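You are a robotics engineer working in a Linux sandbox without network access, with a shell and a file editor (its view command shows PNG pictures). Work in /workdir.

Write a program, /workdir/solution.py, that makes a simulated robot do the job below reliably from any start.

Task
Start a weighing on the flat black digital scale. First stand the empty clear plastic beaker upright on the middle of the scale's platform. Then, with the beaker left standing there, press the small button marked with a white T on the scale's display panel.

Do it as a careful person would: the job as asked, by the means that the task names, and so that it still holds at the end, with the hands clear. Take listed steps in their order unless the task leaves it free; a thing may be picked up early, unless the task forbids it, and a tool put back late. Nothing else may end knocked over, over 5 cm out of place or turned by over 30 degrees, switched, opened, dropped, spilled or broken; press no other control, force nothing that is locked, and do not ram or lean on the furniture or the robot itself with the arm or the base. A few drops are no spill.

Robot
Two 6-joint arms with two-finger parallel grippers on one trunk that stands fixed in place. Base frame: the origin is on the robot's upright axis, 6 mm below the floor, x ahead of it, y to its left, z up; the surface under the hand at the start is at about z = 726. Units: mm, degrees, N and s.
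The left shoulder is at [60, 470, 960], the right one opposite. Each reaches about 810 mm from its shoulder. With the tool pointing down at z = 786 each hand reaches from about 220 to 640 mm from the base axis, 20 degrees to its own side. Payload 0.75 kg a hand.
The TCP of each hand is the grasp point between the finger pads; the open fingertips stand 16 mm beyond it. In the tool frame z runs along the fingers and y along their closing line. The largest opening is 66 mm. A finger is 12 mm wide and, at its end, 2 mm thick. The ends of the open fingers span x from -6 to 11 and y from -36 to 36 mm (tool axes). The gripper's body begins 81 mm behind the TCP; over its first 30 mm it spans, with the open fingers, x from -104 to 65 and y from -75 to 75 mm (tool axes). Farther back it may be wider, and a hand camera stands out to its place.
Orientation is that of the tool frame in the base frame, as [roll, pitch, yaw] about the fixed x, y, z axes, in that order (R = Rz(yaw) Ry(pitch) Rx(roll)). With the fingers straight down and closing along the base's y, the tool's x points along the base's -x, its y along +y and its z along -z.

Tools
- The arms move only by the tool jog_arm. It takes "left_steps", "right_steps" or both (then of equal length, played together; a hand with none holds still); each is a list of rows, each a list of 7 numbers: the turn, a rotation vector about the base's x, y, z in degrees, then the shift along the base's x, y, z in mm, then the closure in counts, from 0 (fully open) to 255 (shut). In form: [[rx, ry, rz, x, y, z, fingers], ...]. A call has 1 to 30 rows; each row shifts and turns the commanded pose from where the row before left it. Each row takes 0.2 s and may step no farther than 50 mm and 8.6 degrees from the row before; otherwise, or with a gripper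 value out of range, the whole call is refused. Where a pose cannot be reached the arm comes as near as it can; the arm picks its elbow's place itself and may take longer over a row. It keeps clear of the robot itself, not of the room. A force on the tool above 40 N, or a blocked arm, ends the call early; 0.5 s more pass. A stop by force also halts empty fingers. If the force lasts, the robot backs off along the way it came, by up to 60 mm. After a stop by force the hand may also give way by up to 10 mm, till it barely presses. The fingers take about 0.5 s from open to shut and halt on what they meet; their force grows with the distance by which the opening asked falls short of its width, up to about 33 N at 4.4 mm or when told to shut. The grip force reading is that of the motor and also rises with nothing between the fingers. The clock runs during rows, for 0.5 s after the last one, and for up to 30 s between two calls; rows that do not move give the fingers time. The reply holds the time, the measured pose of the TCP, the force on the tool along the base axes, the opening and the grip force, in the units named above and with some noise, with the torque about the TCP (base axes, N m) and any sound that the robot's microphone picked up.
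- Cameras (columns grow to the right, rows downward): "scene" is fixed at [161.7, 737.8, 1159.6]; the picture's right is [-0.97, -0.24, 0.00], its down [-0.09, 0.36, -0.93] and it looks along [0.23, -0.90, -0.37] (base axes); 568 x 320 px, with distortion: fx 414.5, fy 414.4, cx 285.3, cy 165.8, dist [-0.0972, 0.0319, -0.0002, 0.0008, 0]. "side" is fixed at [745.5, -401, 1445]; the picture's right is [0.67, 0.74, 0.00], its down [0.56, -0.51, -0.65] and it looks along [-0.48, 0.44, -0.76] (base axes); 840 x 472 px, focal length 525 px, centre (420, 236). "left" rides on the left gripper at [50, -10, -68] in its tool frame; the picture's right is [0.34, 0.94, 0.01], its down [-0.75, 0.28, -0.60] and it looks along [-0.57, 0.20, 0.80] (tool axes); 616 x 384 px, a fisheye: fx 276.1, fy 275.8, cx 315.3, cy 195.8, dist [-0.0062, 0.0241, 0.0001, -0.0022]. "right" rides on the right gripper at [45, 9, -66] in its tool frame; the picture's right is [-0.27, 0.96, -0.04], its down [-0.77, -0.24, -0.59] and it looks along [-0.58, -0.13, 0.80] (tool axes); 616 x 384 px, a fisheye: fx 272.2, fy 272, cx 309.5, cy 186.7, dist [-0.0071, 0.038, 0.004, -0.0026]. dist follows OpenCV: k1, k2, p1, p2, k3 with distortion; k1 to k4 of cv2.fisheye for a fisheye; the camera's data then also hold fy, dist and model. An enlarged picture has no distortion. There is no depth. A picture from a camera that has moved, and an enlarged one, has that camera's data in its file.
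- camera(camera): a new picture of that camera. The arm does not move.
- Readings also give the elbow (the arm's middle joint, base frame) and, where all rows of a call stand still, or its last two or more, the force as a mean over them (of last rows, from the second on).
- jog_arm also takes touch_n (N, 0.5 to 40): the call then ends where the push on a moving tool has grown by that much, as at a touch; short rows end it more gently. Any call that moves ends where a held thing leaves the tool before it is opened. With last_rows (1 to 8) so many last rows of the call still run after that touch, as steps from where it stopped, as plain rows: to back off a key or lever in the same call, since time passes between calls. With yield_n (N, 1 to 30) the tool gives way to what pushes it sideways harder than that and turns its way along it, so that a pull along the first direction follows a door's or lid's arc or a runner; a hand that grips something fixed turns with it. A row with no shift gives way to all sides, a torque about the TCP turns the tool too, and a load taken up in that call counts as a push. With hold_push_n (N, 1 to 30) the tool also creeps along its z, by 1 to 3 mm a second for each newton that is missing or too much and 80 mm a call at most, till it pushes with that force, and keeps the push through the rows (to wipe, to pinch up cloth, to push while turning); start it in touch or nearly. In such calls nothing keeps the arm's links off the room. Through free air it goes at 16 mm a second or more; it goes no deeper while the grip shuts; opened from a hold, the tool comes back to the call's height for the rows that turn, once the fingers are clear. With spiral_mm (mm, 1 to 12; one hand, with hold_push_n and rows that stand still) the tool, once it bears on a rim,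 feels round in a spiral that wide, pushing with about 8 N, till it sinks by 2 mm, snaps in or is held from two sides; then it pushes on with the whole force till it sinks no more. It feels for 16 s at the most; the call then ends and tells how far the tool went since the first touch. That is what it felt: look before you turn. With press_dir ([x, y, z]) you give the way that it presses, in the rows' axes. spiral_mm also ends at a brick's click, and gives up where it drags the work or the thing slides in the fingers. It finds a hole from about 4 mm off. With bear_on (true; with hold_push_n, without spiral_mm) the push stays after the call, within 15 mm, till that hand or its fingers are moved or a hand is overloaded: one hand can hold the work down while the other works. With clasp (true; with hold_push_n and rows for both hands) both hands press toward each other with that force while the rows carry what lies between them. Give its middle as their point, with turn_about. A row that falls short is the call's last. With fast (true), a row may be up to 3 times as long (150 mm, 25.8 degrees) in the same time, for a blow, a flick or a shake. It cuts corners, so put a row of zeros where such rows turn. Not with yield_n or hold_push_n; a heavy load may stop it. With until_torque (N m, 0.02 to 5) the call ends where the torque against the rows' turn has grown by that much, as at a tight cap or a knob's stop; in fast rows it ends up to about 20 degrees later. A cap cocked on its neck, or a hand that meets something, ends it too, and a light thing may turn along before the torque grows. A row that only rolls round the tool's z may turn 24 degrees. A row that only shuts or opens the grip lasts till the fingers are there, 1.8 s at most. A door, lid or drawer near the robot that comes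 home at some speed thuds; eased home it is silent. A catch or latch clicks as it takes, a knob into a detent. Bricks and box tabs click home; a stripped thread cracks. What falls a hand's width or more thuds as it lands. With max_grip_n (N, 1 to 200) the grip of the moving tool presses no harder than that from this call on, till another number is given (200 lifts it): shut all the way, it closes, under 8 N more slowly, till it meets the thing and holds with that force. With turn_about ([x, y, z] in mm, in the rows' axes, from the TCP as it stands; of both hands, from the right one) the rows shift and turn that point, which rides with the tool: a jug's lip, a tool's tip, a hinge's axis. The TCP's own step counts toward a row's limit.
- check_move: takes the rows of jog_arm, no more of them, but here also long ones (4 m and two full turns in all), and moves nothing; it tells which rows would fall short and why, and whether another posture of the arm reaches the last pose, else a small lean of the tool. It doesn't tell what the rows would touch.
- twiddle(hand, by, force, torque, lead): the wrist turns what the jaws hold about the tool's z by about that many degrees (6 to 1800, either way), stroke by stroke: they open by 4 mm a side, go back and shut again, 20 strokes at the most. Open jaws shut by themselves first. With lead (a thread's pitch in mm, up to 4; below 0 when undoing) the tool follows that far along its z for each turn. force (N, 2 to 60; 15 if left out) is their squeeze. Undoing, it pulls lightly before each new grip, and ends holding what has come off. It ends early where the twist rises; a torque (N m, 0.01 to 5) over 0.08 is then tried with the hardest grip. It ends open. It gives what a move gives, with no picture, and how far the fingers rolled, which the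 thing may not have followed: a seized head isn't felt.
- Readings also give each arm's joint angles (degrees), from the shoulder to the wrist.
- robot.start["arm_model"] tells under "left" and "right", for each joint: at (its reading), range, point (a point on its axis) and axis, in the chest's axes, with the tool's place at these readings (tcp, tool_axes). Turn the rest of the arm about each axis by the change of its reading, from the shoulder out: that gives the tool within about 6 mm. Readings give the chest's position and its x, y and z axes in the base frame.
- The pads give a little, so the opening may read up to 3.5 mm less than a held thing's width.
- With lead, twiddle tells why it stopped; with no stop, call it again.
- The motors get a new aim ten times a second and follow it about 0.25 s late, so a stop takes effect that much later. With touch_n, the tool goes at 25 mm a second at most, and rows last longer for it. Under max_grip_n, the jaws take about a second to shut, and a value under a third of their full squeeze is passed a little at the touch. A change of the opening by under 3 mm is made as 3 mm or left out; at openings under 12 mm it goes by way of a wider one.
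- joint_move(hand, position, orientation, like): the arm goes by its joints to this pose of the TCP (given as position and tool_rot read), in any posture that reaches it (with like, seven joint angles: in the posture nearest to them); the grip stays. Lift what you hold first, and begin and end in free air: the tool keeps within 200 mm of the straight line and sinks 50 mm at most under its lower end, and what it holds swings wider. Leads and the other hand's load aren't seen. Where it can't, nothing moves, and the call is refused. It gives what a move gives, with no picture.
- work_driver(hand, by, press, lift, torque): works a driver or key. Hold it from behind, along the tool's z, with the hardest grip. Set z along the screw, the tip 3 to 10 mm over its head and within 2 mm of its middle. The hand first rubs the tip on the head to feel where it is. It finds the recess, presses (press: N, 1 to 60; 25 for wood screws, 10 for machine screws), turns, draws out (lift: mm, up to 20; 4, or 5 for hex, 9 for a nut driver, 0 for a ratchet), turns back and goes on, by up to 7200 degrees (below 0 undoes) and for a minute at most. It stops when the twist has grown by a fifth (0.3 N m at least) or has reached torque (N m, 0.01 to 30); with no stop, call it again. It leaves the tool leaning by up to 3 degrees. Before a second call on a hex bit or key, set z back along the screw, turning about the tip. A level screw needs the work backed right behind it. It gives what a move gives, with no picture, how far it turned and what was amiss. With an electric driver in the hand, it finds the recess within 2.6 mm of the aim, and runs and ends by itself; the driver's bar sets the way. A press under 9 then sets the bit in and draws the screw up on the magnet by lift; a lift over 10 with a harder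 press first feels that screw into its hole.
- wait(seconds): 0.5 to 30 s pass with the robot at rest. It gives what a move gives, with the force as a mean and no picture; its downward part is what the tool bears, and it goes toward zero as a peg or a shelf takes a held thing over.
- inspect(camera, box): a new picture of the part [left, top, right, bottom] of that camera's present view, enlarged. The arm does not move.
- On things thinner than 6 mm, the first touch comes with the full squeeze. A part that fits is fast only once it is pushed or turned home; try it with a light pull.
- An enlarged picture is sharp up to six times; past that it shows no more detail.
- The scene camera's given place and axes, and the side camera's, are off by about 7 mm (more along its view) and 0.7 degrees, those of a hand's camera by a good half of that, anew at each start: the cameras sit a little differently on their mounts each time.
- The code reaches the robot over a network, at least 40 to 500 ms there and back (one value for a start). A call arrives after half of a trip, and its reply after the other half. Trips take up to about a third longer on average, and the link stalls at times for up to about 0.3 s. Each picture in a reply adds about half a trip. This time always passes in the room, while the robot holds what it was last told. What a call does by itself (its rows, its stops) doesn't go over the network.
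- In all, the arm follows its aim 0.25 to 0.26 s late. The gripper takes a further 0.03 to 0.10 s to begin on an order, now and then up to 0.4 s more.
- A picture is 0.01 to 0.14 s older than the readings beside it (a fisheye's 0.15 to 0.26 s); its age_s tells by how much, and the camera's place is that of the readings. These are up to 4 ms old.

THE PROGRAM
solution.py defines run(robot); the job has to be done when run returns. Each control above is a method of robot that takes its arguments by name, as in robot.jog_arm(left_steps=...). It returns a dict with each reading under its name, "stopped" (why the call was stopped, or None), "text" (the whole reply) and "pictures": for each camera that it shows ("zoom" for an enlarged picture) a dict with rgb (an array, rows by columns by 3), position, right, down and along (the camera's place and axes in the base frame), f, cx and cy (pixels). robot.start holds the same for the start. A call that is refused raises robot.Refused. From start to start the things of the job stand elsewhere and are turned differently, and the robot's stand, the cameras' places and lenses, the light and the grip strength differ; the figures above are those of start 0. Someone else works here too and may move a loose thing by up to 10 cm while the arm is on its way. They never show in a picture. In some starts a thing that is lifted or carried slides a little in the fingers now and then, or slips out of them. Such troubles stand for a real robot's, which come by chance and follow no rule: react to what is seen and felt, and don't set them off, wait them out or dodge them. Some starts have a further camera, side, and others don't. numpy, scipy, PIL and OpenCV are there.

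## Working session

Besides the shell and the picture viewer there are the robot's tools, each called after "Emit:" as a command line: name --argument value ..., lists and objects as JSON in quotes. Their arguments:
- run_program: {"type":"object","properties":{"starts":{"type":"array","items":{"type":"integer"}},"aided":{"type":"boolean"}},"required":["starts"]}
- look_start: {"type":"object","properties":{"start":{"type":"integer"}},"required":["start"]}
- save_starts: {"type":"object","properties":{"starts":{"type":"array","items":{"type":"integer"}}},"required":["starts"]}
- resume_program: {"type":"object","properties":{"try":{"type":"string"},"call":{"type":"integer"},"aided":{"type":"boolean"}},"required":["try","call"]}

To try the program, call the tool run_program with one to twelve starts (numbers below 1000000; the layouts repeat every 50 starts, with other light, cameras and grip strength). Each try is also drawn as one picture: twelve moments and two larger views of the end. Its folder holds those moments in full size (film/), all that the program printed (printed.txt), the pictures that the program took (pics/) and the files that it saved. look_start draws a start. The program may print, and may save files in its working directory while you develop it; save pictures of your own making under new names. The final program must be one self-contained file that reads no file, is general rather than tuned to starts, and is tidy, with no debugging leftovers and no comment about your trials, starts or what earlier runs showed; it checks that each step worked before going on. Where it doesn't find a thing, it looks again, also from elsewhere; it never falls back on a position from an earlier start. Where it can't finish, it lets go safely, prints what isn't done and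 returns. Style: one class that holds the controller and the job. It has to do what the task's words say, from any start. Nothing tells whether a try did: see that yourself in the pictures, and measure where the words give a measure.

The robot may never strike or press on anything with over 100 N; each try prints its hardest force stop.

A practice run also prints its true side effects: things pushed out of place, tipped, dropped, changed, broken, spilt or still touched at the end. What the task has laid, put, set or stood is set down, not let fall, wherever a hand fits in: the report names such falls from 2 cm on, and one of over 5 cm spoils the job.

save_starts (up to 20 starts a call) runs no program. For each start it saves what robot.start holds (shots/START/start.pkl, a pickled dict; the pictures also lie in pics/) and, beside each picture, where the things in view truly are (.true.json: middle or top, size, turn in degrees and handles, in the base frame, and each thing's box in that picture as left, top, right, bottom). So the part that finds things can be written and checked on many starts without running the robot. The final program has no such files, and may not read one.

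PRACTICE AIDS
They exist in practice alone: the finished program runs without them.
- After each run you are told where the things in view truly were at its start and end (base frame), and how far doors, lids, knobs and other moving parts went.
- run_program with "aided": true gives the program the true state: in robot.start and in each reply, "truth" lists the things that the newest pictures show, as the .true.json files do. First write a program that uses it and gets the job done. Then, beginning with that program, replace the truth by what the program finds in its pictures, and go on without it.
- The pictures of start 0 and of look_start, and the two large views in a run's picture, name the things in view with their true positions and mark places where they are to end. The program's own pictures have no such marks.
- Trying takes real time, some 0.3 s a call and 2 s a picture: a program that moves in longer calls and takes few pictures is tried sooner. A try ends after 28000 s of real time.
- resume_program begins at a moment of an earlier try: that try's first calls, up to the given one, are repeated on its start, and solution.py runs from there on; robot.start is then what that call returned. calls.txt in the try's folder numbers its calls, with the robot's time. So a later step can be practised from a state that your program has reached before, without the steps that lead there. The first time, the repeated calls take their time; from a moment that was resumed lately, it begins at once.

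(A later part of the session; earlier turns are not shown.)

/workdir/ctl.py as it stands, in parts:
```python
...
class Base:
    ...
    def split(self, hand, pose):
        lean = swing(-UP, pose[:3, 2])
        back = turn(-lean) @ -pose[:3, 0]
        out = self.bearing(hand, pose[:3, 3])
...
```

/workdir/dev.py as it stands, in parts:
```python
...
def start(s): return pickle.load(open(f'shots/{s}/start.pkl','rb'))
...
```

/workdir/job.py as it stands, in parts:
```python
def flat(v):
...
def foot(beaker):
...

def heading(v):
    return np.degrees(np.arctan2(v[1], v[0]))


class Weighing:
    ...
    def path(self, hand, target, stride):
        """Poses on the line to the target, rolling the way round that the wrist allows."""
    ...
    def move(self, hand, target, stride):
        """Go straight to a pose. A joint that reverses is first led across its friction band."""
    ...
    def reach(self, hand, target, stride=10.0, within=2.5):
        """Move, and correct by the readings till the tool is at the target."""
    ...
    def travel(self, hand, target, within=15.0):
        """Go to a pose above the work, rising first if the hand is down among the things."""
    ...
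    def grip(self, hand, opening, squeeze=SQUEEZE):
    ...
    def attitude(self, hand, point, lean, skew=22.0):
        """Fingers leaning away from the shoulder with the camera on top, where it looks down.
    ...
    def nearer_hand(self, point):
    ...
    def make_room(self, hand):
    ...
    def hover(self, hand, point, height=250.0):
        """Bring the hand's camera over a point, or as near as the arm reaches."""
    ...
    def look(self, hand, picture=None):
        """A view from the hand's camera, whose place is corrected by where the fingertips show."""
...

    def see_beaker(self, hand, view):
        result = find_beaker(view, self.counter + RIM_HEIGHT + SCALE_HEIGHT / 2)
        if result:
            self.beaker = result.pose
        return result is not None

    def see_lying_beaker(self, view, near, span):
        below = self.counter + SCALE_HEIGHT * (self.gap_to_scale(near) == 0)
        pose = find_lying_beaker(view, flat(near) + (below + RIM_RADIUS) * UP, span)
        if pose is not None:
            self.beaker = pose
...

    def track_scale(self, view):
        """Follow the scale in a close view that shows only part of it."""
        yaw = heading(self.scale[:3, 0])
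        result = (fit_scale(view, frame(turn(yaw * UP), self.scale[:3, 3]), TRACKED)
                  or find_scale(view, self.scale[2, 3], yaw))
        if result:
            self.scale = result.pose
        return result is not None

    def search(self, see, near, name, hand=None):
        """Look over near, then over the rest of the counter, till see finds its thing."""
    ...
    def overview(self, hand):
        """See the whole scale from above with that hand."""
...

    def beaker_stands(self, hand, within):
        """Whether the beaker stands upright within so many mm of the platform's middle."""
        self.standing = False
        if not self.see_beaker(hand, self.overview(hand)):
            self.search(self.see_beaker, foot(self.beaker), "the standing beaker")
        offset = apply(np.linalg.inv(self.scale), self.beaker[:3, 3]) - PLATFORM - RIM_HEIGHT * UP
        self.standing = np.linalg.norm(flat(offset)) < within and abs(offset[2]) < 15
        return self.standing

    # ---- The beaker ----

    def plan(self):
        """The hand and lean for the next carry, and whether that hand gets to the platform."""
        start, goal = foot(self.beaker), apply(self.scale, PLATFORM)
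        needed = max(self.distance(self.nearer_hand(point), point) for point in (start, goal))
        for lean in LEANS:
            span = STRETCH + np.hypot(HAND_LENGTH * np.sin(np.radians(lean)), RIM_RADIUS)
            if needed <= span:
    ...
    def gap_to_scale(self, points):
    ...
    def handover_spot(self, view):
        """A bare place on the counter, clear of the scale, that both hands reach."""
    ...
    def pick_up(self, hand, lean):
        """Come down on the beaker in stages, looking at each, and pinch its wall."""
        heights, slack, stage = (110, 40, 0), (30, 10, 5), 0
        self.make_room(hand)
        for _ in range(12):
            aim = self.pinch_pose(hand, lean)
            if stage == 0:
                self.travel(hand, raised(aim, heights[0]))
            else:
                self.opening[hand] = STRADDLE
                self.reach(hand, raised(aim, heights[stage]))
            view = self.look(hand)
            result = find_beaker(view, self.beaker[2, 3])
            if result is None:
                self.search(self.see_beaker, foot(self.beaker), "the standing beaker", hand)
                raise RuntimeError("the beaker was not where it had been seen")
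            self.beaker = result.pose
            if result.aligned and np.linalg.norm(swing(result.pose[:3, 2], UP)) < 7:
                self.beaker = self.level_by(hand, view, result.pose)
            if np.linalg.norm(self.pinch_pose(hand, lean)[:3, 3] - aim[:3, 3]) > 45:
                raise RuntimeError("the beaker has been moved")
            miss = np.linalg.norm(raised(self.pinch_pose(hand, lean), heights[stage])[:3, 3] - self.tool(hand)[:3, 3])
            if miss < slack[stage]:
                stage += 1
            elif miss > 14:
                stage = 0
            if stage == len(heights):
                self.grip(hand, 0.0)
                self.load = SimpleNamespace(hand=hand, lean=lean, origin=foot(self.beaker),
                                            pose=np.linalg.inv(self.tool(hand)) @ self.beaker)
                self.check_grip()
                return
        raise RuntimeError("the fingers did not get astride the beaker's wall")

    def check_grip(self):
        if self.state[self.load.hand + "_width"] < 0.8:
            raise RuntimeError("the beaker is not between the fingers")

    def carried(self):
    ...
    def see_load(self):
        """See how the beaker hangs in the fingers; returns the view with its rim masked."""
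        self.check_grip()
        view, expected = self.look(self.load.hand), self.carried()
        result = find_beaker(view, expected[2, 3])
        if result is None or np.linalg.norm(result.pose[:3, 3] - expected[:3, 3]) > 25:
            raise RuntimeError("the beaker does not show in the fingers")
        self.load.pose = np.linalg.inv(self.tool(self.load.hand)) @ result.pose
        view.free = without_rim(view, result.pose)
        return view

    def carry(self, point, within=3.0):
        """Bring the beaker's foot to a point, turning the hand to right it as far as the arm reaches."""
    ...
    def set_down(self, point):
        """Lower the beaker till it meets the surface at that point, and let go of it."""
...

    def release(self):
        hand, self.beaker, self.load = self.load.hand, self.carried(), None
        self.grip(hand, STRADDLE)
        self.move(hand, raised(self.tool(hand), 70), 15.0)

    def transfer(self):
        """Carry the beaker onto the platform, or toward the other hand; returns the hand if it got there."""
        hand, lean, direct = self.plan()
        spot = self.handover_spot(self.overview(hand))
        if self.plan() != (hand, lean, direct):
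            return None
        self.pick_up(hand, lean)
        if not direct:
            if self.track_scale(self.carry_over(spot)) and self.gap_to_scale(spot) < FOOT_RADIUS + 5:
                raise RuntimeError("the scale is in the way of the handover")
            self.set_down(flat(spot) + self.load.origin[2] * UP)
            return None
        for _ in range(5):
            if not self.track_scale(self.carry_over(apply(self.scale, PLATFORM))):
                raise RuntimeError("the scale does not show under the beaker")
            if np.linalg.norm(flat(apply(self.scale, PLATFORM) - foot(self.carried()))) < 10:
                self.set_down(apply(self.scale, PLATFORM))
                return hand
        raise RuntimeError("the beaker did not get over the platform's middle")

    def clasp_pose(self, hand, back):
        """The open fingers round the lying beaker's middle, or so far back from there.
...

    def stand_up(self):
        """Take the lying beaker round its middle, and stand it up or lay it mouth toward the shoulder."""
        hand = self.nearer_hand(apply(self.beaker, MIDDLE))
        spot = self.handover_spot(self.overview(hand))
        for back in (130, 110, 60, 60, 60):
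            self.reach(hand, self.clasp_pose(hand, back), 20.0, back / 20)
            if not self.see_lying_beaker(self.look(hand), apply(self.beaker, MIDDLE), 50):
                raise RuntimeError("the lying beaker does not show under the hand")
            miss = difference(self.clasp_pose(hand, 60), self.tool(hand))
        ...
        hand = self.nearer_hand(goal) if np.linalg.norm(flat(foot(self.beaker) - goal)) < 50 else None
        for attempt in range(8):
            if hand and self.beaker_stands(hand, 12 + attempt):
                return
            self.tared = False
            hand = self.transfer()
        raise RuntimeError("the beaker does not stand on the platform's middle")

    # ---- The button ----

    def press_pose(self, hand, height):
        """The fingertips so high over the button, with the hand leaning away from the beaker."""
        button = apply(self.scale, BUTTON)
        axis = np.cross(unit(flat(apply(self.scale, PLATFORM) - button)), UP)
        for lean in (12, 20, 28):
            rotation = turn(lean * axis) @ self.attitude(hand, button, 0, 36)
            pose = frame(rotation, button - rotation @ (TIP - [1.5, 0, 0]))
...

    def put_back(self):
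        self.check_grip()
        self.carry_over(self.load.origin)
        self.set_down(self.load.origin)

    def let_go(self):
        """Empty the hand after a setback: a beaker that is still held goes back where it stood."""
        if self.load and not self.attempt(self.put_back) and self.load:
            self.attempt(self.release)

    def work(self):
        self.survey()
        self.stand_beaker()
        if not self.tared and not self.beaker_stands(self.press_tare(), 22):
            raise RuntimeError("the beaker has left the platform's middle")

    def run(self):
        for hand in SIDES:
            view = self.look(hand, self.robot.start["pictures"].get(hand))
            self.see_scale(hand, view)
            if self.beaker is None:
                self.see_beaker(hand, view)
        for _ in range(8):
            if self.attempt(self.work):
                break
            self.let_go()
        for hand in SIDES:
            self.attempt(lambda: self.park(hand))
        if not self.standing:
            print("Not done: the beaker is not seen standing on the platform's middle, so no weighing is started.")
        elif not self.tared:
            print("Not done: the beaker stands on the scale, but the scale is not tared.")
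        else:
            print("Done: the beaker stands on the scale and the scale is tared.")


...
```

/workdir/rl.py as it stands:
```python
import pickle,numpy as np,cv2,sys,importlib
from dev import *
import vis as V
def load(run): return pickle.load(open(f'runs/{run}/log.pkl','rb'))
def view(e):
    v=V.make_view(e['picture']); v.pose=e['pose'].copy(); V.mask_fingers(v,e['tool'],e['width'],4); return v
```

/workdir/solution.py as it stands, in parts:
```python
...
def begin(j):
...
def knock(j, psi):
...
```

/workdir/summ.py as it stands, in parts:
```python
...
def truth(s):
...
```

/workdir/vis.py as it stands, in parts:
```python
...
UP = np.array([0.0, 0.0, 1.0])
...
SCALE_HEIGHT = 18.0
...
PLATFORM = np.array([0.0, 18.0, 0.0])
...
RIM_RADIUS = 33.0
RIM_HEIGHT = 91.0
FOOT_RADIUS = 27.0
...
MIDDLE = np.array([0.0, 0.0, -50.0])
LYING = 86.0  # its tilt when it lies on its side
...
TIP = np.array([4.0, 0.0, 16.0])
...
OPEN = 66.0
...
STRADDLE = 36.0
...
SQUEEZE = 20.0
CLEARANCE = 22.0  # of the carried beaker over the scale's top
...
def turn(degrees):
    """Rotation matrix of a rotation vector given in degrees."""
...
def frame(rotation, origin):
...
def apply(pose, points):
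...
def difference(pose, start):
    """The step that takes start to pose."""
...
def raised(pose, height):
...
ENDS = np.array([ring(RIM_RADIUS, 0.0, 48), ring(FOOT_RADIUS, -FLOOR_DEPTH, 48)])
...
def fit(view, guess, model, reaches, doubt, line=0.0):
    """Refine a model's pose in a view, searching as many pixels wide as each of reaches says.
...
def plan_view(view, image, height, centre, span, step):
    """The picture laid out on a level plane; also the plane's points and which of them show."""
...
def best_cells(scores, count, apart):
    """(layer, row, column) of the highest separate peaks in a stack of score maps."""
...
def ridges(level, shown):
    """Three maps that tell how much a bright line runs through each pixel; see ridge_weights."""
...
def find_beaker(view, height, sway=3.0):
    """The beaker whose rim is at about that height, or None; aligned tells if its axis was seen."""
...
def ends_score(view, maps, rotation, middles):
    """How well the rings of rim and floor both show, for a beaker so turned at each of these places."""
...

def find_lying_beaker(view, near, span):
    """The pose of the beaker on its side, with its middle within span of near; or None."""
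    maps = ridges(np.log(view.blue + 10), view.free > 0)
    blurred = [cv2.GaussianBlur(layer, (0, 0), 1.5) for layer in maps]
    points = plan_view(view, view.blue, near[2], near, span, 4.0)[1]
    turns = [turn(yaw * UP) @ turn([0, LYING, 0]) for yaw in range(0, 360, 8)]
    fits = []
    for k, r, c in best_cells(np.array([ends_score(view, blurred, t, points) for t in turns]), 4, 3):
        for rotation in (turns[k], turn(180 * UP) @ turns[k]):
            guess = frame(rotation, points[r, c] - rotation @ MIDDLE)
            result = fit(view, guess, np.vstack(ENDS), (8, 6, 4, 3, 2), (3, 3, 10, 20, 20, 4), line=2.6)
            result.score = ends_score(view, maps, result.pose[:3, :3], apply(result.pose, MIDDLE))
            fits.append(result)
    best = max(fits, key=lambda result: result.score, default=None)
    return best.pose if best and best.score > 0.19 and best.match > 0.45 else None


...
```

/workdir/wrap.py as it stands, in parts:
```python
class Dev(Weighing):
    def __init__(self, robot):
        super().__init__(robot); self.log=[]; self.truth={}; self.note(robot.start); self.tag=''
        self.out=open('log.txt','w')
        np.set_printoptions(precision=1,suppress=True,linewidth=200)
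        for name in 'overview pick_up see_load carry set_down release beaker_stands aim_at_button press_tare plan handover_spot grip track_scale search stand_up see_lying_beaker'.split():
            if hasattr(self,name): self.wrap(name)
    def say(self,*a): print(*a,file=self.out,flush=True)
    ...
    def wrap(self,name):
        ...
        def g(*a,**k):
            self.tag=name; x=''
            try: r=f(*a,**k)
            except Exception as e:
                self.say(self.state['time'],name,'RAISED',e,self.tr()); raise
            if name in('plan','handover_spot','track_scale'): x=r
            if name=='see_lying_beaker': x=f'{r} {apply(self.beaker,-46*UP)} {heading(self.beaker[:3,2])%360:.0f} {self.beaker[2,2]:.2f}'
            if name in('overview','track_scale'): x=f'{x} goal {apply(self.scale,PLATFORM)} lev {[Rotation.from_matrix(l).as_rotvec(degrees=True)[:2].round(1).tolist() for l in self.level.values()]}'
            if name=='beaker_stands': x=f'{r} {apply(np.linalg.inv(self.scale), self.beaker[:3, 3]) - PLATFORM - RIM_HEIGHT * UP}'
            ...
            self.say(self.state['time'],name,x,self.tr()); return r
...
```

View /tmp/o.png

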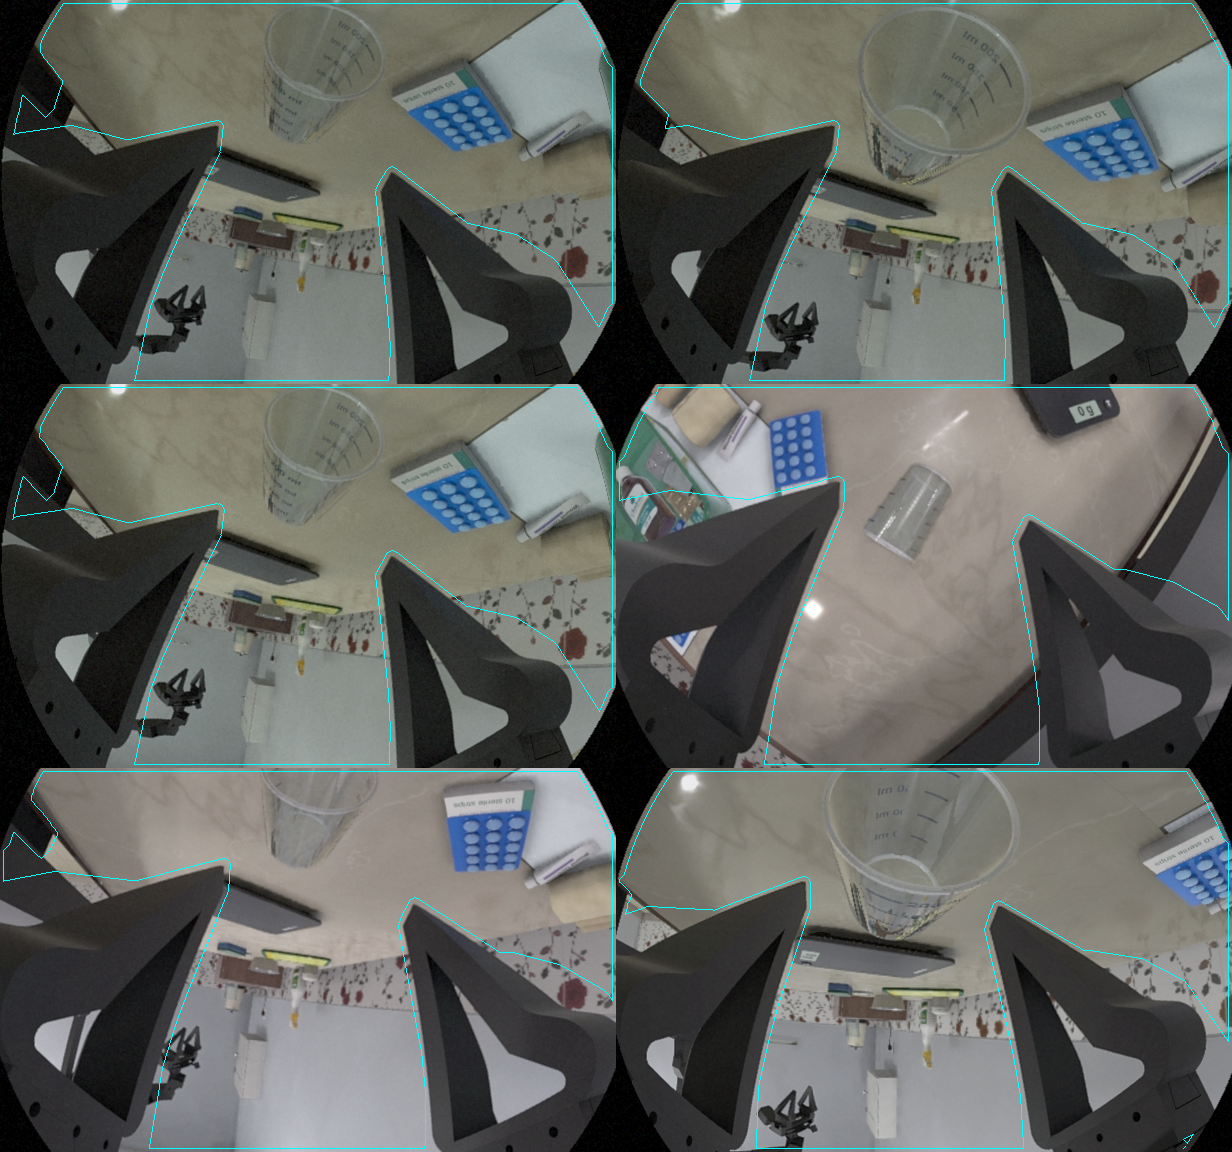

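```bash
cd /workdir && cat > t7.py <<'E'
from rl import *
from vis import *
import glob
def cands(view,near,span):
    maps = ridges(np.log(view.blue + 10), view.free > 0)
    blurred = [cv2.GaussianBlur(layer, (0, 0), 1.5) for layer in maps]
    points = plan_view(view, view.blue, near[2], near, span, 4.0)[1]
    turns = [turn(yaw * UP) @ turn([0, LYING, 0]) for yaw in range(0, 360, 8)]
    fits = []
    for k, r, c in best_cells(np.array([ends_score(view, blurred, t, points) for t in turns]), 4, 3):
        for rotation in (turns[k], turn(180 * UP) @ turns[k]):
            guess = frame(rotation, points[r, c] - rotation @ MIDDLE)
            result = fit(view, guess, np.vstack(ENDS), (8, 6, 4, 3, 2), (3, 3, 10, 20, 20, 4), line=2.6)
            result.score = ends_score(view, maps, result.pose[:3, :3], apply(result.pose, MIDDLE))
            fits.append(result)
    return sorted(fits,key=lambda f:-f.score)
import rl
for r in ('013_start69','013_start85','013_start56'):
    for i,e in enumerate(load(r)):
        t=e['truth'].get('plastic beaker')
        if not t or t['tilt']<60: continue
        v=rl.view(e); c=np.array(t['centre'],float); near=c*[1,1,0]+(e['counter']+33)*UP
        d=np.linalg.norm(c-v.pose[:3,3])
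        if d>350: continue
        s=f'{r[-2:]} {i} d{d:.0f}'
        for f in cands(v,near,50)[:3]:
            s+=f" | {(apply(f.pose,-46*UP)-c).round().astype(int)} {np.degrees(np.arctan2(f.pose[1,2],f.pose[0,2])):.0f} sc{f.score:.2f} m{f.match:.2f} rim{f.found[:48].sum()/max(1,f.visible[:48].sum()):.2f}"
        print(s)
E
python t7.py
```

```text
69 9 d315 | [-4  3 -1] 96 sc0.29 m0.60 rim0.77 | [42  3  5] 6 sc0.19 m0.52 rim0.04 | [44 14  8] -175 sc0.15 m0.41 rim0.77
69 11 d211 | [-9  2 -6] 95 sc0.27 m0.55 rim0.71 | [-9  1 -7] 95 sc0.27 m0.53 rim0.67 | [-13  -3   4] -88 sc0.12 m0.20 rim0.06
69 12 d189 | [-9  0 -7] 95 sc0.22 m0.48 rim0.65 | [-8 15  5] -78 sc0.13 m0.32 rim0.15 | [-25  17   4] -129 sc0.12 m0.22 rim0.16
69 13 d140 | [-9  7 -1] 94 sc0.14 m0.42 rim0.17 | [13  2  9] -62 sc0.11 m0.32 rim0.30 | [ 26 -41   3] -38 sc0.10 m0.19 rim0.00
69 14 d315 | [-4  2 -1] 96 sc0.34 m0.73 rim1.00 | [-42 -31   6] -173 sc0.16 m0.32 rim0.00 | [43  8  6] -173 sc0.14 m0.32 rim0.62
69 16 d210 | [-9  2 -6] 95 sc0.23 m0.53 rim0.70 | [-9  2 -6] 95 sc0.22 m0.52 rim0.64 | [-13  -1   5] -88 sc0.12 m0.17 rim0.02
69 17 d191 | [-9  1 -7] 95 sc0.23 m0.48 rim0.69 | [-10  16   7] -80 sc0.16 m0.31 rim0.19 | [34 27  3] -168 sc0.12 m0.29 rim0.52
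69 18 d309 | [-4  3 -2] 96 sc0.31 m0.70 rim1.00 | [-47  -8   5] 6 sc0.19 m0.46 rim0.92 | [42 -6  5] 7 sc0.19 m0.51 rim0.06
69 20 d209 | [-9  2 -6] 95 sc0.25 m0.52 rim0.66 | [-8  1 -7] 95 sc0.24 m0.54 rim0.70 | [26 32  2] 3 sc0.15 m0.25 rim0.02
69 21 d189 | [-9  1 -6] 96 sc0.22 m0.47 rim0.63 | [-9  1 -7] 95 sc0.21 m0.48 rim0.69 | [35 27  2] -168 sc0.13 m0.27 rim0.42
85 6 d300 | [-1  3 -1] 106 sc0.27 m0.52 rim0.67 | [-1  3 -1] 106 sc0.27 m0.49 rim0.65 | [-50 -32   0] -160 sc0.16 m0.38 rim0.00
85 8 d203 | [-9  8 -5] 105 sc0.19 m0.36 rim0.55 | [ 25 -20  -1] 135 sc0.10 m0.10 rim0.10 | [42 30  3] -118 sc0.10 m0.10 rim0.17
85 9 d298 | [-2  3 -3] 105 sc0.31 m0.65 rim0.88 | [-2  3 -3] 105 sc0.31 m0.62 rim0.85 | [-40 -23   0] -165 sc0.22 m0.42 rim0.00
85 11 d201 | [-12  12  -4] 102 sc0.14 m0.30 rim0.48 | [ 17 -54   0] -48 sc0.07 m0.10 rim0.00 | [-11  -3   2] -79 sc0.04 m0.23 rim0.00
85 12 d294 | [-3  3 -4] 105 sc0.32 m0.66 rim0.88 | [-40 -22   0] -164 sc0.24 m0.44 rim0.00 | [-55 -29  -2] -159 sc0.19 m0.31 rim0.00
85 14 d200 | [-11   9  -4] 104 sc0.18 m0.31 rim0.54 | [ 19 -54   0] -50 sc0.11 m0.08 rim0.00 | [-5  2  3] -73 sc0.11 m0.23 rim0.02
56 7 d302 | [-2  1 -2] 101 sc0.41 m0.76 rim0.96 | [-2  1 -2] 101 sc0.41 m0.79 rim0.98 | [12  4 -2] 102 sc0.24 m0.55 rim0.71
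56 9 d205 | [-9 -2 -4] 101 sc0.25 m0.65 rim0.81 | [-9 -2 -4] 101 sc0.25 m0.63 rim0.81 | [-10  -3  -2] 102 sc0.15 m0.39 rim0.16
56 10 d185 | [-9 -3 -4] 101 sc0.21 m0.62 rim0.83 | [-8 -2 -2] -71 sc0.10 m0.13 rim0.10 | [15 -8  0] -60 sc0.10 m0.21 rim0.04
56 11 d136 | [-7 -3 -3] 100 sc0.24 m0.56 rim0.64 | [-19 -18   2] -90 sc0.09 m0.23 rim0.19 | [ 23 -14  -1] 150 sc0.08 m0.15 rim0.17
56 21 d301 | [-2 -1 -1] -176 sc0.41 m0.80 rim0.81 | [ 0  6 -5] 3 sc0.17 m0.34 rim0.46 | [ -6 -47  -3] 102 sc0.15 m0.27 rim0.54
56 23 d207 | [ -4 -11  -2] -177 sc0.29 m0.80 rim0.88 | [ -4 -11  -2] -177 sc0.29 m0.81 rim0.92 | [ 27 -36  -3] 152 sc0.10 m0.20 rim0.20
56 24 d189 | [ -2 -10  -2] -177 sc0.32 m0.77 rim0.90 | [ 4 -3 -5] -170 sc0.15 m0.37 rim0.61 | [ 4 -2 -5] -170 sc0.15 m0.34 rim0.59
56 25 d140 | [-2 -9 -2] -177 sc0.21 m0.63 rim0.94 | [  6 -33   4] -20 sc0.13 m0.26 rim0.27 | [22 11  2] 17 sc0.11 m0.29 rim0.29
56 44 d303 | [-5 -3 -1] 126 sc0.42 m0.80 rim1.00 | [-4 -3 -1] 126 sc0.42 m0.83 rim1.00 | [-12 -11  -4] -54 sc0.16 m0.32 rim0.29
56 46 d207 | [-10  -3  -2] 126 sc0.27 m0.58 rim0.83 | [-10  -3  -2] 126 sc0.27 m0.60 rim0.83 | [21  9 -1] -25 sc0.13 m0.16 rim0.10
56 47 d189 | [-9 -4 -3] 126 sc0.28 m0.64 rim0.79 | [-29 -29  -1] -83 sc0.11 m0.19 rim0.07 | [-11   2   0] -120 sc0.10 m0.19 rim0.15
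56 48 d138 | [-7 -5 -4] 125 sc0.27 m0.53 rim0.67 | [ 31 -11  -1] 167 sc0.11 m0.21 rim0.21 | [ -4 -31  -3] -66 sc0.11 m0.25 rim0.21
```

```bash
cd /workdir && cat > t8.py <<'E'
import rl,glob,time,os
from vis import *
from multiprocessing import Pool
cv2.setNumThreads(1)
exec(open('t7.py').read().split('import glob')[1].split('import rl')[0])
def one(r):
    out=[]
    for i,e in enumerate(rl.load(r)):
        t=e['truth'].get('plastic beaker')
        if not t or e['tool'][2,3]-e['counter']<225 or i<2: continue
        if t['tilt']<60 and len(out)>=2: continue
        v=rl.view(e); c=np.array(t['centre'],float); near=e['tool'][:3,3]*[1,1,0]+(e['counter']+33)*UP
        t0=time.time(); cs=cands(v,near,170); t0=time.time()-t0
        s=find_beaker(v,e['counter']+100)
        true=[f for f in cs if np.linalg.norm(apply(f.pose,-46*UP)-c)<22 and t['tilt']>60]
        oth=[f for f in cs if not any(f is g for g in true)]
        o=f"{r} {i} t{t['tilt']} off{np.abs(c-near)[:2].max():.0f} {t0:.1f}s"
        if t['tilt']>60: o+=' standing:'+(f"{s.pose[2,3]-e['counter']:.0f},{s.aligned}" if s else '-')
        if true: o+=f" TRUE {true[0].score:.2f} {true[0].match:.2f}"
        if oth: o+=f" false {oth[0].score:.2f} {oth[0].match:.2f} d{np.linalg.norm(apply(oth[0].pose,-46*UP)-c):.0f}"
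        out.append(o)
    return '\n'.join(out)
rs=[os.path.basename(d) for d in sorted(glob.glob('runs/01[0-2]_*'))]
with Pool(2) as p: print('\n'.join(p.map(one,rs)))
E
time python t8.py
```

```text
010_start27 2 t0 off569 2.3s false 0.11 0.00 d541
010_start27 3 t0 off246 2.3s false 0.12 0.01 d363
010_start28 2 t0 off555 2.2s false 0.14 0.00 d624
010_start28 3 t0 off218 2.5s false 0.11 0.11 d284
010_start29 2 t0 off251 2.4s false 0.15 0.11 d271
010_start29 5 t0 off231 2.3s false 0.12 0.00 d327
010_start30 2 t0 off617 2.1s false 0.13 0.09 d648
010_start30 3 t0 off243 2.1s false 0.10 0.23 d304
010_start31 2 t0 off622 2.1s false 0.12 0.01 d800
010_start31 3 t0 off259 2.4s false 0.11 0.20 d325
010_start32 2 t0 off355 2.4s false 0.14 0.15 d498
010_start32 3 t0 off165 2.5s false 0.14 0.23 d23
010_start33 2 t0 off524 2.3s false 0.12 0.00 d535
010_start33 3 t0 off200 2.3s false 0.15 0.02 d294
010_start34 2 t0 off435 2.6s false 0.12 0.00 d409
010_start34 3 t0 off176 2.4s false 0.22 0.26 d21
010_start35 2 t0 off565 2.5s false 0.14 0.16 d716
010_start35 3 t0 off230 2.5s false 0.11 0.21 d301
010_start36 2 t0 off529 2.3s false 0.14 0.11 d581
010_start36 3 t0 off150 2.4s false 0.15 0.25 d20
010_start37 2 t0 off174 2.3s false 0.06 0.10 d281
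010_start37 9 t0 off34 2.4s false 0.13 0.30 d82
010_start50 2 t0 off570 2.3s false 0.12 0.02 d517
010_start50 3 t0 off246 2.3s false 0.16 0.07 d295
010_start50 8 t86 off105 2.5s standing:- TRUE 0.49 0.91 false 0.00 0.32 d27
010_start50 9 t86 off63 2.3s standing:- TRUE 0.44 0.79 false 0.02 0.11 d23
010_start50 10 t86 off104 2.5s standing:- TRUE 0.40 0.70 false 0.11 0.28 d37
010_start50 11 t86 off142 2.5s standing:- TRUE 0.42 0.64 false 0.16 0.06 d40
010_start50 12 t86 off141 2.5s standing:- TRUE 0.33 0.60 false 0.13 0.02 d209
010_start50 13 t86 off25 2.4s standing:- TRUE 0.38 0.56 false 0.15 0.24 d25
010_start50 14 t86 off136 2.5s standing:- TRUE 0.18 0.63 false 0.15 0.00 d257
010_start50 15 t86 off79 2.5s standing:- TRUE 0.23 0.92 false 0.14 0.17 d308
010_start50 16 t86 off128 2.4s standing:- TRUE 0.32 0.55 false 0.15 0.31 d30
010_start50 17 t86 off296 2.4s standing:- false 0.15 0.00 d342
010_start50 18 t86 off294 2.3s standing:- false 0.15 0.06 d409
010_start50 19 t86 off289 2.5s standing:- false 0.14 0.29 d372
010_start50 20 t86 off235 2.6s standing:- false 0.19 0.29 d74
010_start50 21 t86 off231 2.6s standing:- false 0.13 0.40 d87
010_start50 22 t86 off230 2.5s standing:- false 0.19 0.01 d299
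010_start50 23 t86 off387 2.5s standing:61,False false 0.14 0.02 d429
010_start50 24 t86 off203 2.4s standing:- false 0.14 0.00 d297
010_start50 26 t86 off68 2.5s standing:- TRUE 0.45 0.78
010_start50 27 t86 off28 2.6s standing:- TRUE 0.28 0.60 false 0.19 0.34 d26
010_start50 28 t86 off76 2.6s standing:- TRUE 0.26 0.96 false 0.13 0.07 d296
010_start50 29 t86 off125 2.7s standing:- TRUE 0.31 0.49 false 0.21 0.44 d23
010_start50 30 t86 off136 2.6s standing:- TRUE 0.39 0.61 false 0.17 0.38 d24
010_start50 31 t86 off237 2.5s standing:- false 0.13 0.16 d172
010_start50 32 t86 off142 2.5s standing:- TRUE 0.31 0.69 false 0.16 0.00 d230
010_start50 33 t86 off236 2.6s standing:- false 0.19 0.46 d89
010_start50 34 t86 off139 2.5s standing:- false 0.11 0.00 d252
010_start50 35 t86 off232 2.4s standing:- false 0.15 0.00 d301
010_start50 36 t86 off294 2.5s standing:- false 0.13 0.00 d322
010_start50 37 t86 off386 2.5s standing:62,False false 0.13 0.05 d308
010_start50 38 t86 off198 2.5s standing:- false 0.14 0.61 d85
010_start50 40 t86 off78 2.1s standing:- TRUE 0.46 0.80
010_start50 41 t86 off29 2.1s standing:- TRUE 0.31 0.55 false 0.11 0.20 d30
010_start50 42 t86 off74 2.3s standing:- TRUE 0.27 0.91 false 0.16 0.42 d27
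010_start50 43 t86 off124 2.1s standing:- TRUE 0.21 0.35 false 0.17 0.29 d34
010_start50 44 t86 off234 2.2s standing:- false 0.14 0.41 d87
010_start50 45 t86 off234 2.2s standing:- false 0.16 0.44 d90
010_start50 46 t86 off142 2.1s standing:- TRUE 0.40 0.62 false 0.14 0.07 d33
010_start50 47 t86 off140 1.9s standing:- TRUE 0.33 0.64 false 0.15 0.02 d234
010_start50 48 t86 off231 2.2s standing:- false 0.14 0.01 d301
010_start50 49 t86 off138 2.1s standing:- false 0.11 0.00 d254
010_start50 50 t86 off388 2.0s standing:60,False false 0.12 0.00 d395
010_start50 51 t86 off196 2.4s standing:- false 0.11 0.11 d171
010_start50 53 t86 off79 2.3s standing:- TRUE 0.47 0.79 false 0.15 0.06 d188
010_start50 54 t86 off25 2.4s standing:- TRUE 0.35 0.57 false 0.17 0.35 d23
010_start50 55 t86 off74 2.2s standing:- TRUE 0.27 0.94 false 0.13 0.04 d304
010_start50 56 t86 off124 2.2s standing:- TRUE 0.28 0.41 false 0.12 0.26 d27
010_start50 57 t86 off233 2.1s standing:- false 0.19 0.00 d302
010_start50 58 t86 off140 2.3s standing:- TRUE 0.39 0.64 false 0.15 0.09 d32
010_start50 59 t86 off234 2.3s standing:- false 0.17 0.36 d88
010_start50 60 t86 off144 2.4s standing:- TRUE 0.31 0.65 false 0.15 0.00 d262
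010_start50 61 t86 off234 2.2s standing:- false 0.08 0.10 d275
010_start50 62 t86 off138 2.4s standing:- TRUE 0.13 0.61 false 0.10 0.00 d252
010_start50 63 t86 off387 2.4s standing:- false 0.11 0.02 d450
010_start50 64 t86 off390 2.5s standing:- false 0.11 0.00 d422
010_start50 65 t86 off295 2.4s standing:- false 0.14 0.00 d323
010_start50 66 t86 off384 2.3s standing:- false 0.15 0.08 d381
010_start50 67 t86 off295 2.2s standing:- false 0.13 0.09 d369
010_start50 68 t86 off290 2.4s standing:- false 0.16 0.08 d356
010_start50 69 t86 off193 2.5s standing:- false 0.12 0.64 d85
010_start50 71 t86 off79 2.6s standing:- TRUE 0.46 0.78 false 0.03 0.00 d205
010_start50 72 t86 off26 2.3s standing:- TRUE 0.33 0.58 false 0.17 0.25 d25
010_start50 73 t86 off76 2.4s standing:- TRUE 0.28 0.89 false 0.12 0.07 d301
010_start50 74 t86 off123 2.4s standing:- TRUE 0.28 0.46 false 0.21 0.33 d27
010_start50 75 t86 off237 2.4s standing:- false 0.15 0.00 d292
010_start50 76 t86 off144 2.2s standing:- TRUE 0.38 0.64 false 0.14 0.04 d31
010_start50 77 t86 off235 2.2s standing:- false 0.15 0.08 d232
010_start50 78 t86 off143 2.1s standing:- TRUE 0.30 0.68 false 0.17 0.00 d227
010_start50 79 t86 off232 2.1s standing:- false 0.10 0.08 d229
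010_start50 80 t86 off137 2.4s standing:- TRUE 0.14 0.58 false 0.15 0.00 d252
010_start50 81 t86 off388 2.5s standing:- false 0.12 0.02 d394
010_start50 82 t86 off388 2.7s standing:- false 0.12 0.01 d398
010_start50 83 t86 off295 2.5s standing:- false 0.15 0.00 d330
010_start50 84 t86 off382 2.2s standing:- false 0.15 0.11 d384
010_start50 85 t86 off295 2.5s standing:- false 0.11 0.05 d383
010_start50 86 t86 off289 2.3s standing:- false 0.14 0.32 d371
010_start50 87 t86 off195 2.5s standing:- false 0.17 0.44 d74
010_start50 89 t86 off78 2.2s standing:- TRUE 0.46 0.76 false 0.17 0.04 d180
010_start50 90 t86 off26 2.2s standing:- TRUE 0.36 0.53 false 0.07 0.29 d27
010_start50 91 t86 off77 2.5s standing:- TRUE 0.27 0.96 false 0.12 0.06 d296
010_start50 92 t86 off125 2.5s standing:- TRUE 0.28 0.46 false 0.21 0.39 d24
010_start50 93 t86 off236 2.6s standing:- false 0.19 0.38 d73
010_start50 94 t86 off142 2.5s standing:- TRUE 0.37 0.61 false 0.15 0.08 d30
010_start50 95 t86 off236 2.5s standing:- false 0.12 0.14 d168
010_start50 96 t86 off143 2.5s standing:- TRUE 0.31 0.66 false 0.16 0.00 d229
010_start50 97 t86 off230 2.0s standing:- false 0.13 0.08 d218
010_start50 98 t86 off138 2.0s standing:- false 0.09 0.00 d250
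010_start50 99 t86 off386 2.1s standing:60,False false 0.14 0.04 d307
010_start50 100 t86 off196 2.1s standing:- false 0.09 0.19 d165
010_start50 102 t86 off81 2.3s standing:- TRUE 0.45 0.78 false 0.13 0.00 d174
010_start50 103 t86 off26 2.3s standing:- TRUE 0.35 0.55 false 0.20 0.36 d23
010_start50 104 t86 off77 2.4s standing:- TRUE 0.27 0.96 false 0.13 0.04 d306
010_start50 105 t86 off123 2.4s standing:- TRUE 0.28 0.45 false 0.20 0.36 d24
010_start50 106 t86 off238 2.1s standing:- false 0.16 0.40 d75
010_start50 107 t86 off234 2.0s standing:- false 0.15 0.39 d91
010_start50 108 t86 off142 1.8s standing:- TRUE 0.40 0.64 false 0.14 0.09 d32
010_start50 109 t86 off139 2.4s standing:- TRUE 0.31 0.66 false 0.14 0.00 d234
010_start50 110 t86 off234 2.3s standing:- false 0.10 0.09 d223
010_start50 111 t86 off139 2.5s standing:- false 0.12 0.24 d208
010_start50 112 t86 off387 2.3s standing:57,False false 0.13 0.00 d422
011_start52 2 t0 off504 2.3s false 0.14 0.00 d514
011_start52 3 t0 off195 2.4s false 0.16 0.13 d299
011_start54 2 t0 off642 2.2s false 0.15 0.03 d610
011_start54 3 t0 off243 2.4s false 0.12 0.16 d245
011_start55 2 t0 off186 2.6s false 0.13 0.00 d314
011_start55 3 t0 off18 2.6s false 0.14 0.49 d28
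011_start55 4 t86 off42 2.5s standing:- TRUE 0.19 0.46 false 0.27 0.49 d37
011_start55 5 t86 off98 2.5s standing:- TRUE 0.30 0.51 false 0.03 0.24 d31
011_start55 7 t86 off21 2.5s standing:- TRUE 0.24 0.55 false 0.19 0.33 d38
011_start56 2 t0 off559 2.3s false 0.14 0.00 d743
011_start56 3 t0 off207 2.3s false 0.10 0.11 d190
011_start57 2 t0 off144 2.6s false 0.11 0.50 d13
011_start57 3 t0 off21 2.6s false 0.14 0.14 d64
011_start60 2 t0 off405 2.4s false 0.12 0.00 d386
011_start60 3 t0 off72 2.6s false 0.16 0.30 d54
011_start60 5 t86 off78 2.2s standing:- TRUE 0.39 0.78
011_start60 6 t86 off134 2.4s standing:- TRUE 0.29 0.70 false 0.19 0.43 d76
011_start60 8 t86 off24 2.6s standing:- false 0.16 0.38 d81
011_start64 2 t0 off608 2.6s false 0.20 0.22 d490
011_start64 3 t0 off272 2.5s false 0.13 0.17 d245
011_start64 5 t86 off35 2.5s standing:- TRUE 0.38 0.86 false 0.12 0.22 d53
011_start64 6 t86 off96 2.5s standing:- TRUE 0.31 0.80 false 0.09 0.11 d26
011_start64 8 t86 off89 2.4s standing:- TRUE 0.42 0.88
011_start71 2 t0 off83 2.4s false 0.17 0.31 d55
011_start71 3 t0 off161 2.5s false 0.11 0.00 d340
012_start56 2 t0 off558 2.5s false 0.11 0.00 d686
012_start56 3 t0 off261 2.4s false 0.08 0.08 d202
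012_start56 9 t86 off36 2.5s standing:- TRUE 0.44 0.89 false 0.25 0.51 d48
012_start64 2 t0 off608 2.5s false 0.19 0.23 d491
012_start64 3 t0 off340 2.5s false 0.10 0.35 d282
012_start64 9 t86 off114 2.4s standing:- TRUE 0.46 0.95 false 0.17 0.42 d60
012_start64 15 t86 off42 2.2s standing:- TRUE 0.39 0.77 false 0.19 0.43 d24
012_start69 2 t0 off575 2.3s false 0.12 0.08 d728
012_start69 3 t0 off288 2.3s false 0.12 0.26 d231
012_start69 7 t86 off36 2.3s standing:- TRUE 0.34 0.71 false 0.16 0.39 d57
012_start85 2 t0 off277 2.4s false 0.12 0.16 d258
012_start85 3 t0 off223 2.2s false 0.11 0.12 d214
012_start85 8 t86 off23 1.9s standing:- TRUE 0.29 0.58 false 0.15 0.50 d43
012_start85 14 t86 off34 2.1s standing:- TRUE 0.32 0.55 false 0.11 0.40 d22
real	6m51.772s
user	9m6.120s
sys	0m56.526s
```

```bash
cd /workdir && cat > t9.py <<'E'
import rl,glob,time,os
from vis import *
from multiprocessing import Pool
cv2.setNumThreads(1)
def one(r):
    out=[]
    for i,e in enumerate(rl.load(r)):
        t=e['truth'].get('plastic beaker')
        if not t or e['tag']!='see_load': continue
        v=rl.view(e); c=np.array(t['centre'],float); h=apply(e['tool'],TIP)[2]+16
        o=f"{r} {i} t{t['tilt']}"; tl=[]
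        for sw in (3,10):
            s=find_beaker(v,h,sw)
            tl.append(np.degrees(np.arccos(s.pose[2,2])) if s else 99)
            o+=f" | {tl[-1]:.0f} {'A' if s.aligned else 'n'} m{s.match:.2f}" if s else ' | none'
        if t['tilt']>6 or max(abs(x-t['tilt']) for x in tl)>3: out.append(o)
        else: out.append('')
    return out
rs=[os.path.basename(d) for d in sorted(glob.glob('runs/009_*')+glob.glob('runs/010_*')+glob.glob('runs/008_*')) if os.path.exists(d+'/log.pkl')]
with Pool(2) as p: R=sum(p.map(one,rs),[])
print(len(R)); print('\n'.join(filter(None,R)))
E
time python t9.py
```

```text
127
009_start17 10 t13 | 12 A m0.98 | 13 A m0.96
009_start17 11 t9 | 7 A m1.00 | 8 A m1.00
009_start17 12 t9 | 8 A m1.00 | 8 A m1.00
010_start28 7 t9 | 4 A m0.95 | 4 A m0.95
010_start28 24 t0 | 1 n m1.00 | 4 n m1.00
010_start32 7 t9 | 19 A m0.96 | 19 A m0.96
010_start32 8 t18 | none | 18 A m0.92
010_start32 9 t18 | none | 18 A m0.94
010_start33 7 t13 | 14 A m0.98 | 13 A m0.96
010_start33 8 t9 | 9 A m1.00 | 9 A m1.00
010_start36 8 t10 | 10 A m1.00 | 10 A m1.00
real	1m33.481s
user	2m56.568s
sys	0m4.050s
```

```bash
cd /workdir && cp job.py job_v3.py && cp vis.py vis_v3.py && python - <<'E'
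import re
def sub(s,a,b):
    assert s.count(a)==1,(s.count(a),a); return s.replace(a,b)
def between(s,a,b,new):
    i=s.index(a); j=s.index(b,i); return s[:i]+new+s[j:]
v=open('vis.py').read()
v=sub(v,'''def find_lying_beaker(view, near, span):
    """The pose of the beaker on its side, with its middle within span of near; or None."""
''','''def find_lying_beaker(view, near, span, mouth=None):
    """The beaker on its side, with its middle within span of near; or None.

    A faint find counts only if its mouth points the way that is expected.
    """
''')
v=sub(v,'''    return best.pose if best and best.score > 0.19 and best.match > 0.45 else None
''','''    clear = best and best.score > 0.19 and best.match > 0.45
    expected = best and best.score > 0.11 and mouth is not None and best.pose[:3, 2] @ mouth > 0.97
    return best if clear or expected else None
''')
open('vis.py','w').write(v)

s=open('job.py').read()
s=sub(s,'''def heading(v):''','''def lies(beaker):
    return beaker[2, 2] < 0.5


def heading(v):''')
s=between(s,'    def see_beaker(','    def track_scale(','''    def see_beaker(self, hand, view):
        """Look for the beaker standing, and else for it lying under the hand."""
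        result = find_beaker(view, self.counter + RIM_HEIGHT + SCALE_HEIGHT / 2)
        if result is None or foot(result.pose)[2] < self.counter - 22:
            result = find_lying_beaker(view, flat(self.tool(hand)[:3, 3]) + (self.counter + RIM_RADIUS) * UP, 170)
        if result:
            self.beaker = result.pose
        return result is not None

''')
s=between(s,'    def beaker_stands(','    # ---- The beaker','''    def locate_beaker(self, hand=None):
        self.search(self.see_beaker, apply(self.beaker, MIDDLE), "the beaker", hand)

    def beaker_stands(self, hand, within):
        """Whether the beaker stands upright within so many mm of the platform's middle."""
        self.standing = False
        if not self.see_beaker(hand, self.overview(hand)):
            self.locate_beaker()
        offset = apply(np.linalg.inv(self.scale), self.beaker[:3, 3]) - PLATFORM - RIM_HEIGHT * UP
        self.standing = np.linalg.norm(flat(offset)) < within and abs(offset[2]) < 15
        return self.standing

''')
s=sub(s,'''                self.search(self.see_beaker, foot(self.beaker), "the standing beaker", hand)
''','''                self.locate_beaker(hand)
''')
s=sub(s,'''                self.grip(hand, 0.0)
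                self.load = SimpleNamespace(hand=hand, lean=lean, origin=foot(self.beaker),
                                            pose=np.linalg.inv(self.tool(hand)) @ self.beaker)
                self.check_grip()
                return
''','''                self.take(hand, SQUEEZE, lean)
                return
''')
s=sub(s,'''    def check_grip(self):
        if self.state[self.load.hand + "_width"] < 0.8:
''','''    def take(self, hand, squeeze, lean=None):
        """Shut the fingers: on the beaker's wall with that lean, or with none round its body."""
        self.load = SimpleNamespace(hand=hand, lean=lean, origin=foot(self.beaker),
                                    pose=np.linalg.inv(self.tool(hand)) @ self.beaker)
        self.standing = self.tared = False
        self.grip(hand, 0.0, squeeze)
        self.check_grip()

    def check_grip(self):
        if self.state[self.load.hand + "_width"] < (0.8 if self.load.lean else 1.7 * FOOT_RADIUS):
''')
s=sub(s,'result = find_beaker(view, expected[2, 3])','result = find_beaker(view, expected[2, 3], sway=10.0)')
s=between(s,'    def release(self):','    def transfer(','''    def lower(self):
        """Bring the beaker straight down, however it hangs, to the counter or the scale."""
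        self.check_grip()
        ends = apply(self.carried(), np.vstack(ENDS)[:, :3])
        gap = (ends[:, 2] - self.counter - SCALE_HEIGHT * (self.gap_to_scale(ends) == 0)).min()
        self.reach(self.load.hand, raised(self.tool(self.load.hand), 3 - gap), 5.0, 4.0)

    def release(self):
        """Open the fingers and draw them clear: upward from the wall, backward from the body."""
        load, self.beaker, self.load = self.load, self.carried(), None
        self.grip(load.hand, STRADDLE if load.lean else OPEN)
        tool = self.tool(load.hand)
        self.move(load.hand, raised(tool, 70) if load.lean else tool @ frame(np.eye(3), -100 * UP), 10.0)

''')
s=between(s,'    def stand_up(self):','    # ---- The button','''    def clasp(self, hand):
        """Come down on the lying beaker in stages, looking at each, and take it round its middle."""
        self.travel(hand, self.clasp_pose(hand, 150))
        for back in (110, 80, 60, 60, 60):
            self.reach(hand, self.clasp_pose(hand, back), 20.0, back / 20)
            result = find_lying_beaker(self.look(hand), apply(self.beaker, MIDDLE), 50, self.beaker[:3, 2])
            if result is None:
                raise RuntimeError("the lying beaker does not show under the hand")
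            self.beaker = result.pose
            miss = difference(self.clasp_pose(hand, 60), self.tool(hand))
            if np.linalg.norm(miss[3:]) < 10 and np.linalg.norm(miss[:3]) < 10:
                self.reach(hand, self.clasp_pose(hand, 30), 5.0)
                self.reach(hand, self.clasp_pose(hand, 0), 5.0)
                self.take(hand, SQUEEZE / 2)
                return
        raise RuntimeError("the hand did not get over the lying beaker")

    def stand_up(self):
        """Stand the lying beaker on the counter, or first lay it with its mouth toward the shoulder."""
        hand = self.nearer_hand(apply(self.beaker, MIDDLE))
        spot = self.handover_spot(self.overview(hand))
        self.locate_beaker(hand)
        if not lies(self.beaker) or self.nearer_hand(apply(self.beaker, MIDDLE)) != hand:
            return
        self.make_room(hand)
        self.clasp(hand)
        mouth = self.load.pose[:3, 2]
        rotation = self.attitude(hand, spot, 40)
        if (rotation @ mouth)[2] < np.cos(np.radians(22)):
            rotation = self.attitude(hand, spot, 0, 180 if mouth[0] > 0 else 30)
        for pose in (self.tool(hand), frame(rotation, spot)):
            self.reach(hand, raised(pose, self.counter + 100 - pose[2, 3]), 12.0, 6.0)
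            self.check_grip()
        self.lower()
        self.release()

    def stand_beaker(self):
        goal = apply(self.scale, PLATFORM)
        hand = self.nearer_hand(goal) if np.linalg.norm(flat(foot(self.beaker) - goal)) < 50 else None
        for attempt in range(8):
            if hand and self.beaker_stands(hand, 12 + attempt):
                return
            hand = self.stand_up() if lies(self.beaker) else self.transfer()
        raise RuntimeError("the beaker does not stand on the platform's middle")

''')
s=between(s,'    def put_back(self):','    def work(','''    def put_back(self):
        self.check_grip()
        for point in (foot(self.carried()), self.load.origin):
            self.carry(flat(point) + (self.scale[2, 3] + CLEARANCE) * UP, 5.0)
        self.set_down(self.load.origin)

    def let_go(self):
        """Empty the hand after a setback: a beaker that is still held is set down, if possible where it stood."""
        if self.load and self.load.lean:
            self.attempt(self.put_back)
        if self.load:
            self.attempt(self.lower)
            self.attempt(self.release)

''')
s=sub(s,'''        for _ in range(8):
            if self.attempt(self.work):''','''        for _ in range(12):
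            if self.attempt(self.work):''')
open('job.py','w').write(s)

w=open('wrap.py').read()
w=sub(w,"stand_up see_lying_beaker'","stand_up see_beaker clasp lower take'")
w=sub(w,"name=='see_lying_beaker': x=","name in('see_beaker','clasp') and self.beaker is not None: x=")
open('wrap.py','w').write(w)
E
cat > e7.py <<'E'


def run(robot):
    import pickle
    j=Dev(robot)
    T=lambda: f"{np.array(j.truth['plastic beaker']['centre'],int)}t{j.truth['plastic beaker']['tilt']}"
    try:
        begin(j)
        psi=round(robot.start['left_position'][0]*10)*47%360
        for k in range(3):
            hand,p=knock(j,psi+40*k); j.hover(hand,p); j.look(hand)
            if j.truth['plastic beaker']['tilt']>30: break
        print('psi',psi+40*k,T(),'t',j.state['time'])
        j.say('KNOCKED')
        for _ in range(4):
            if j.attempt(j.work): break
            j.let_go()
        print(j.standing,j.tared)
    except RuntimeError as e: print('ERR',e)
    finally: pickle.dump(j.log,open('log.pkl','wb'))
E
cat vis.py job.py wrap.py > solution.py; python -c "import solution"
```

```text
(no output)
```

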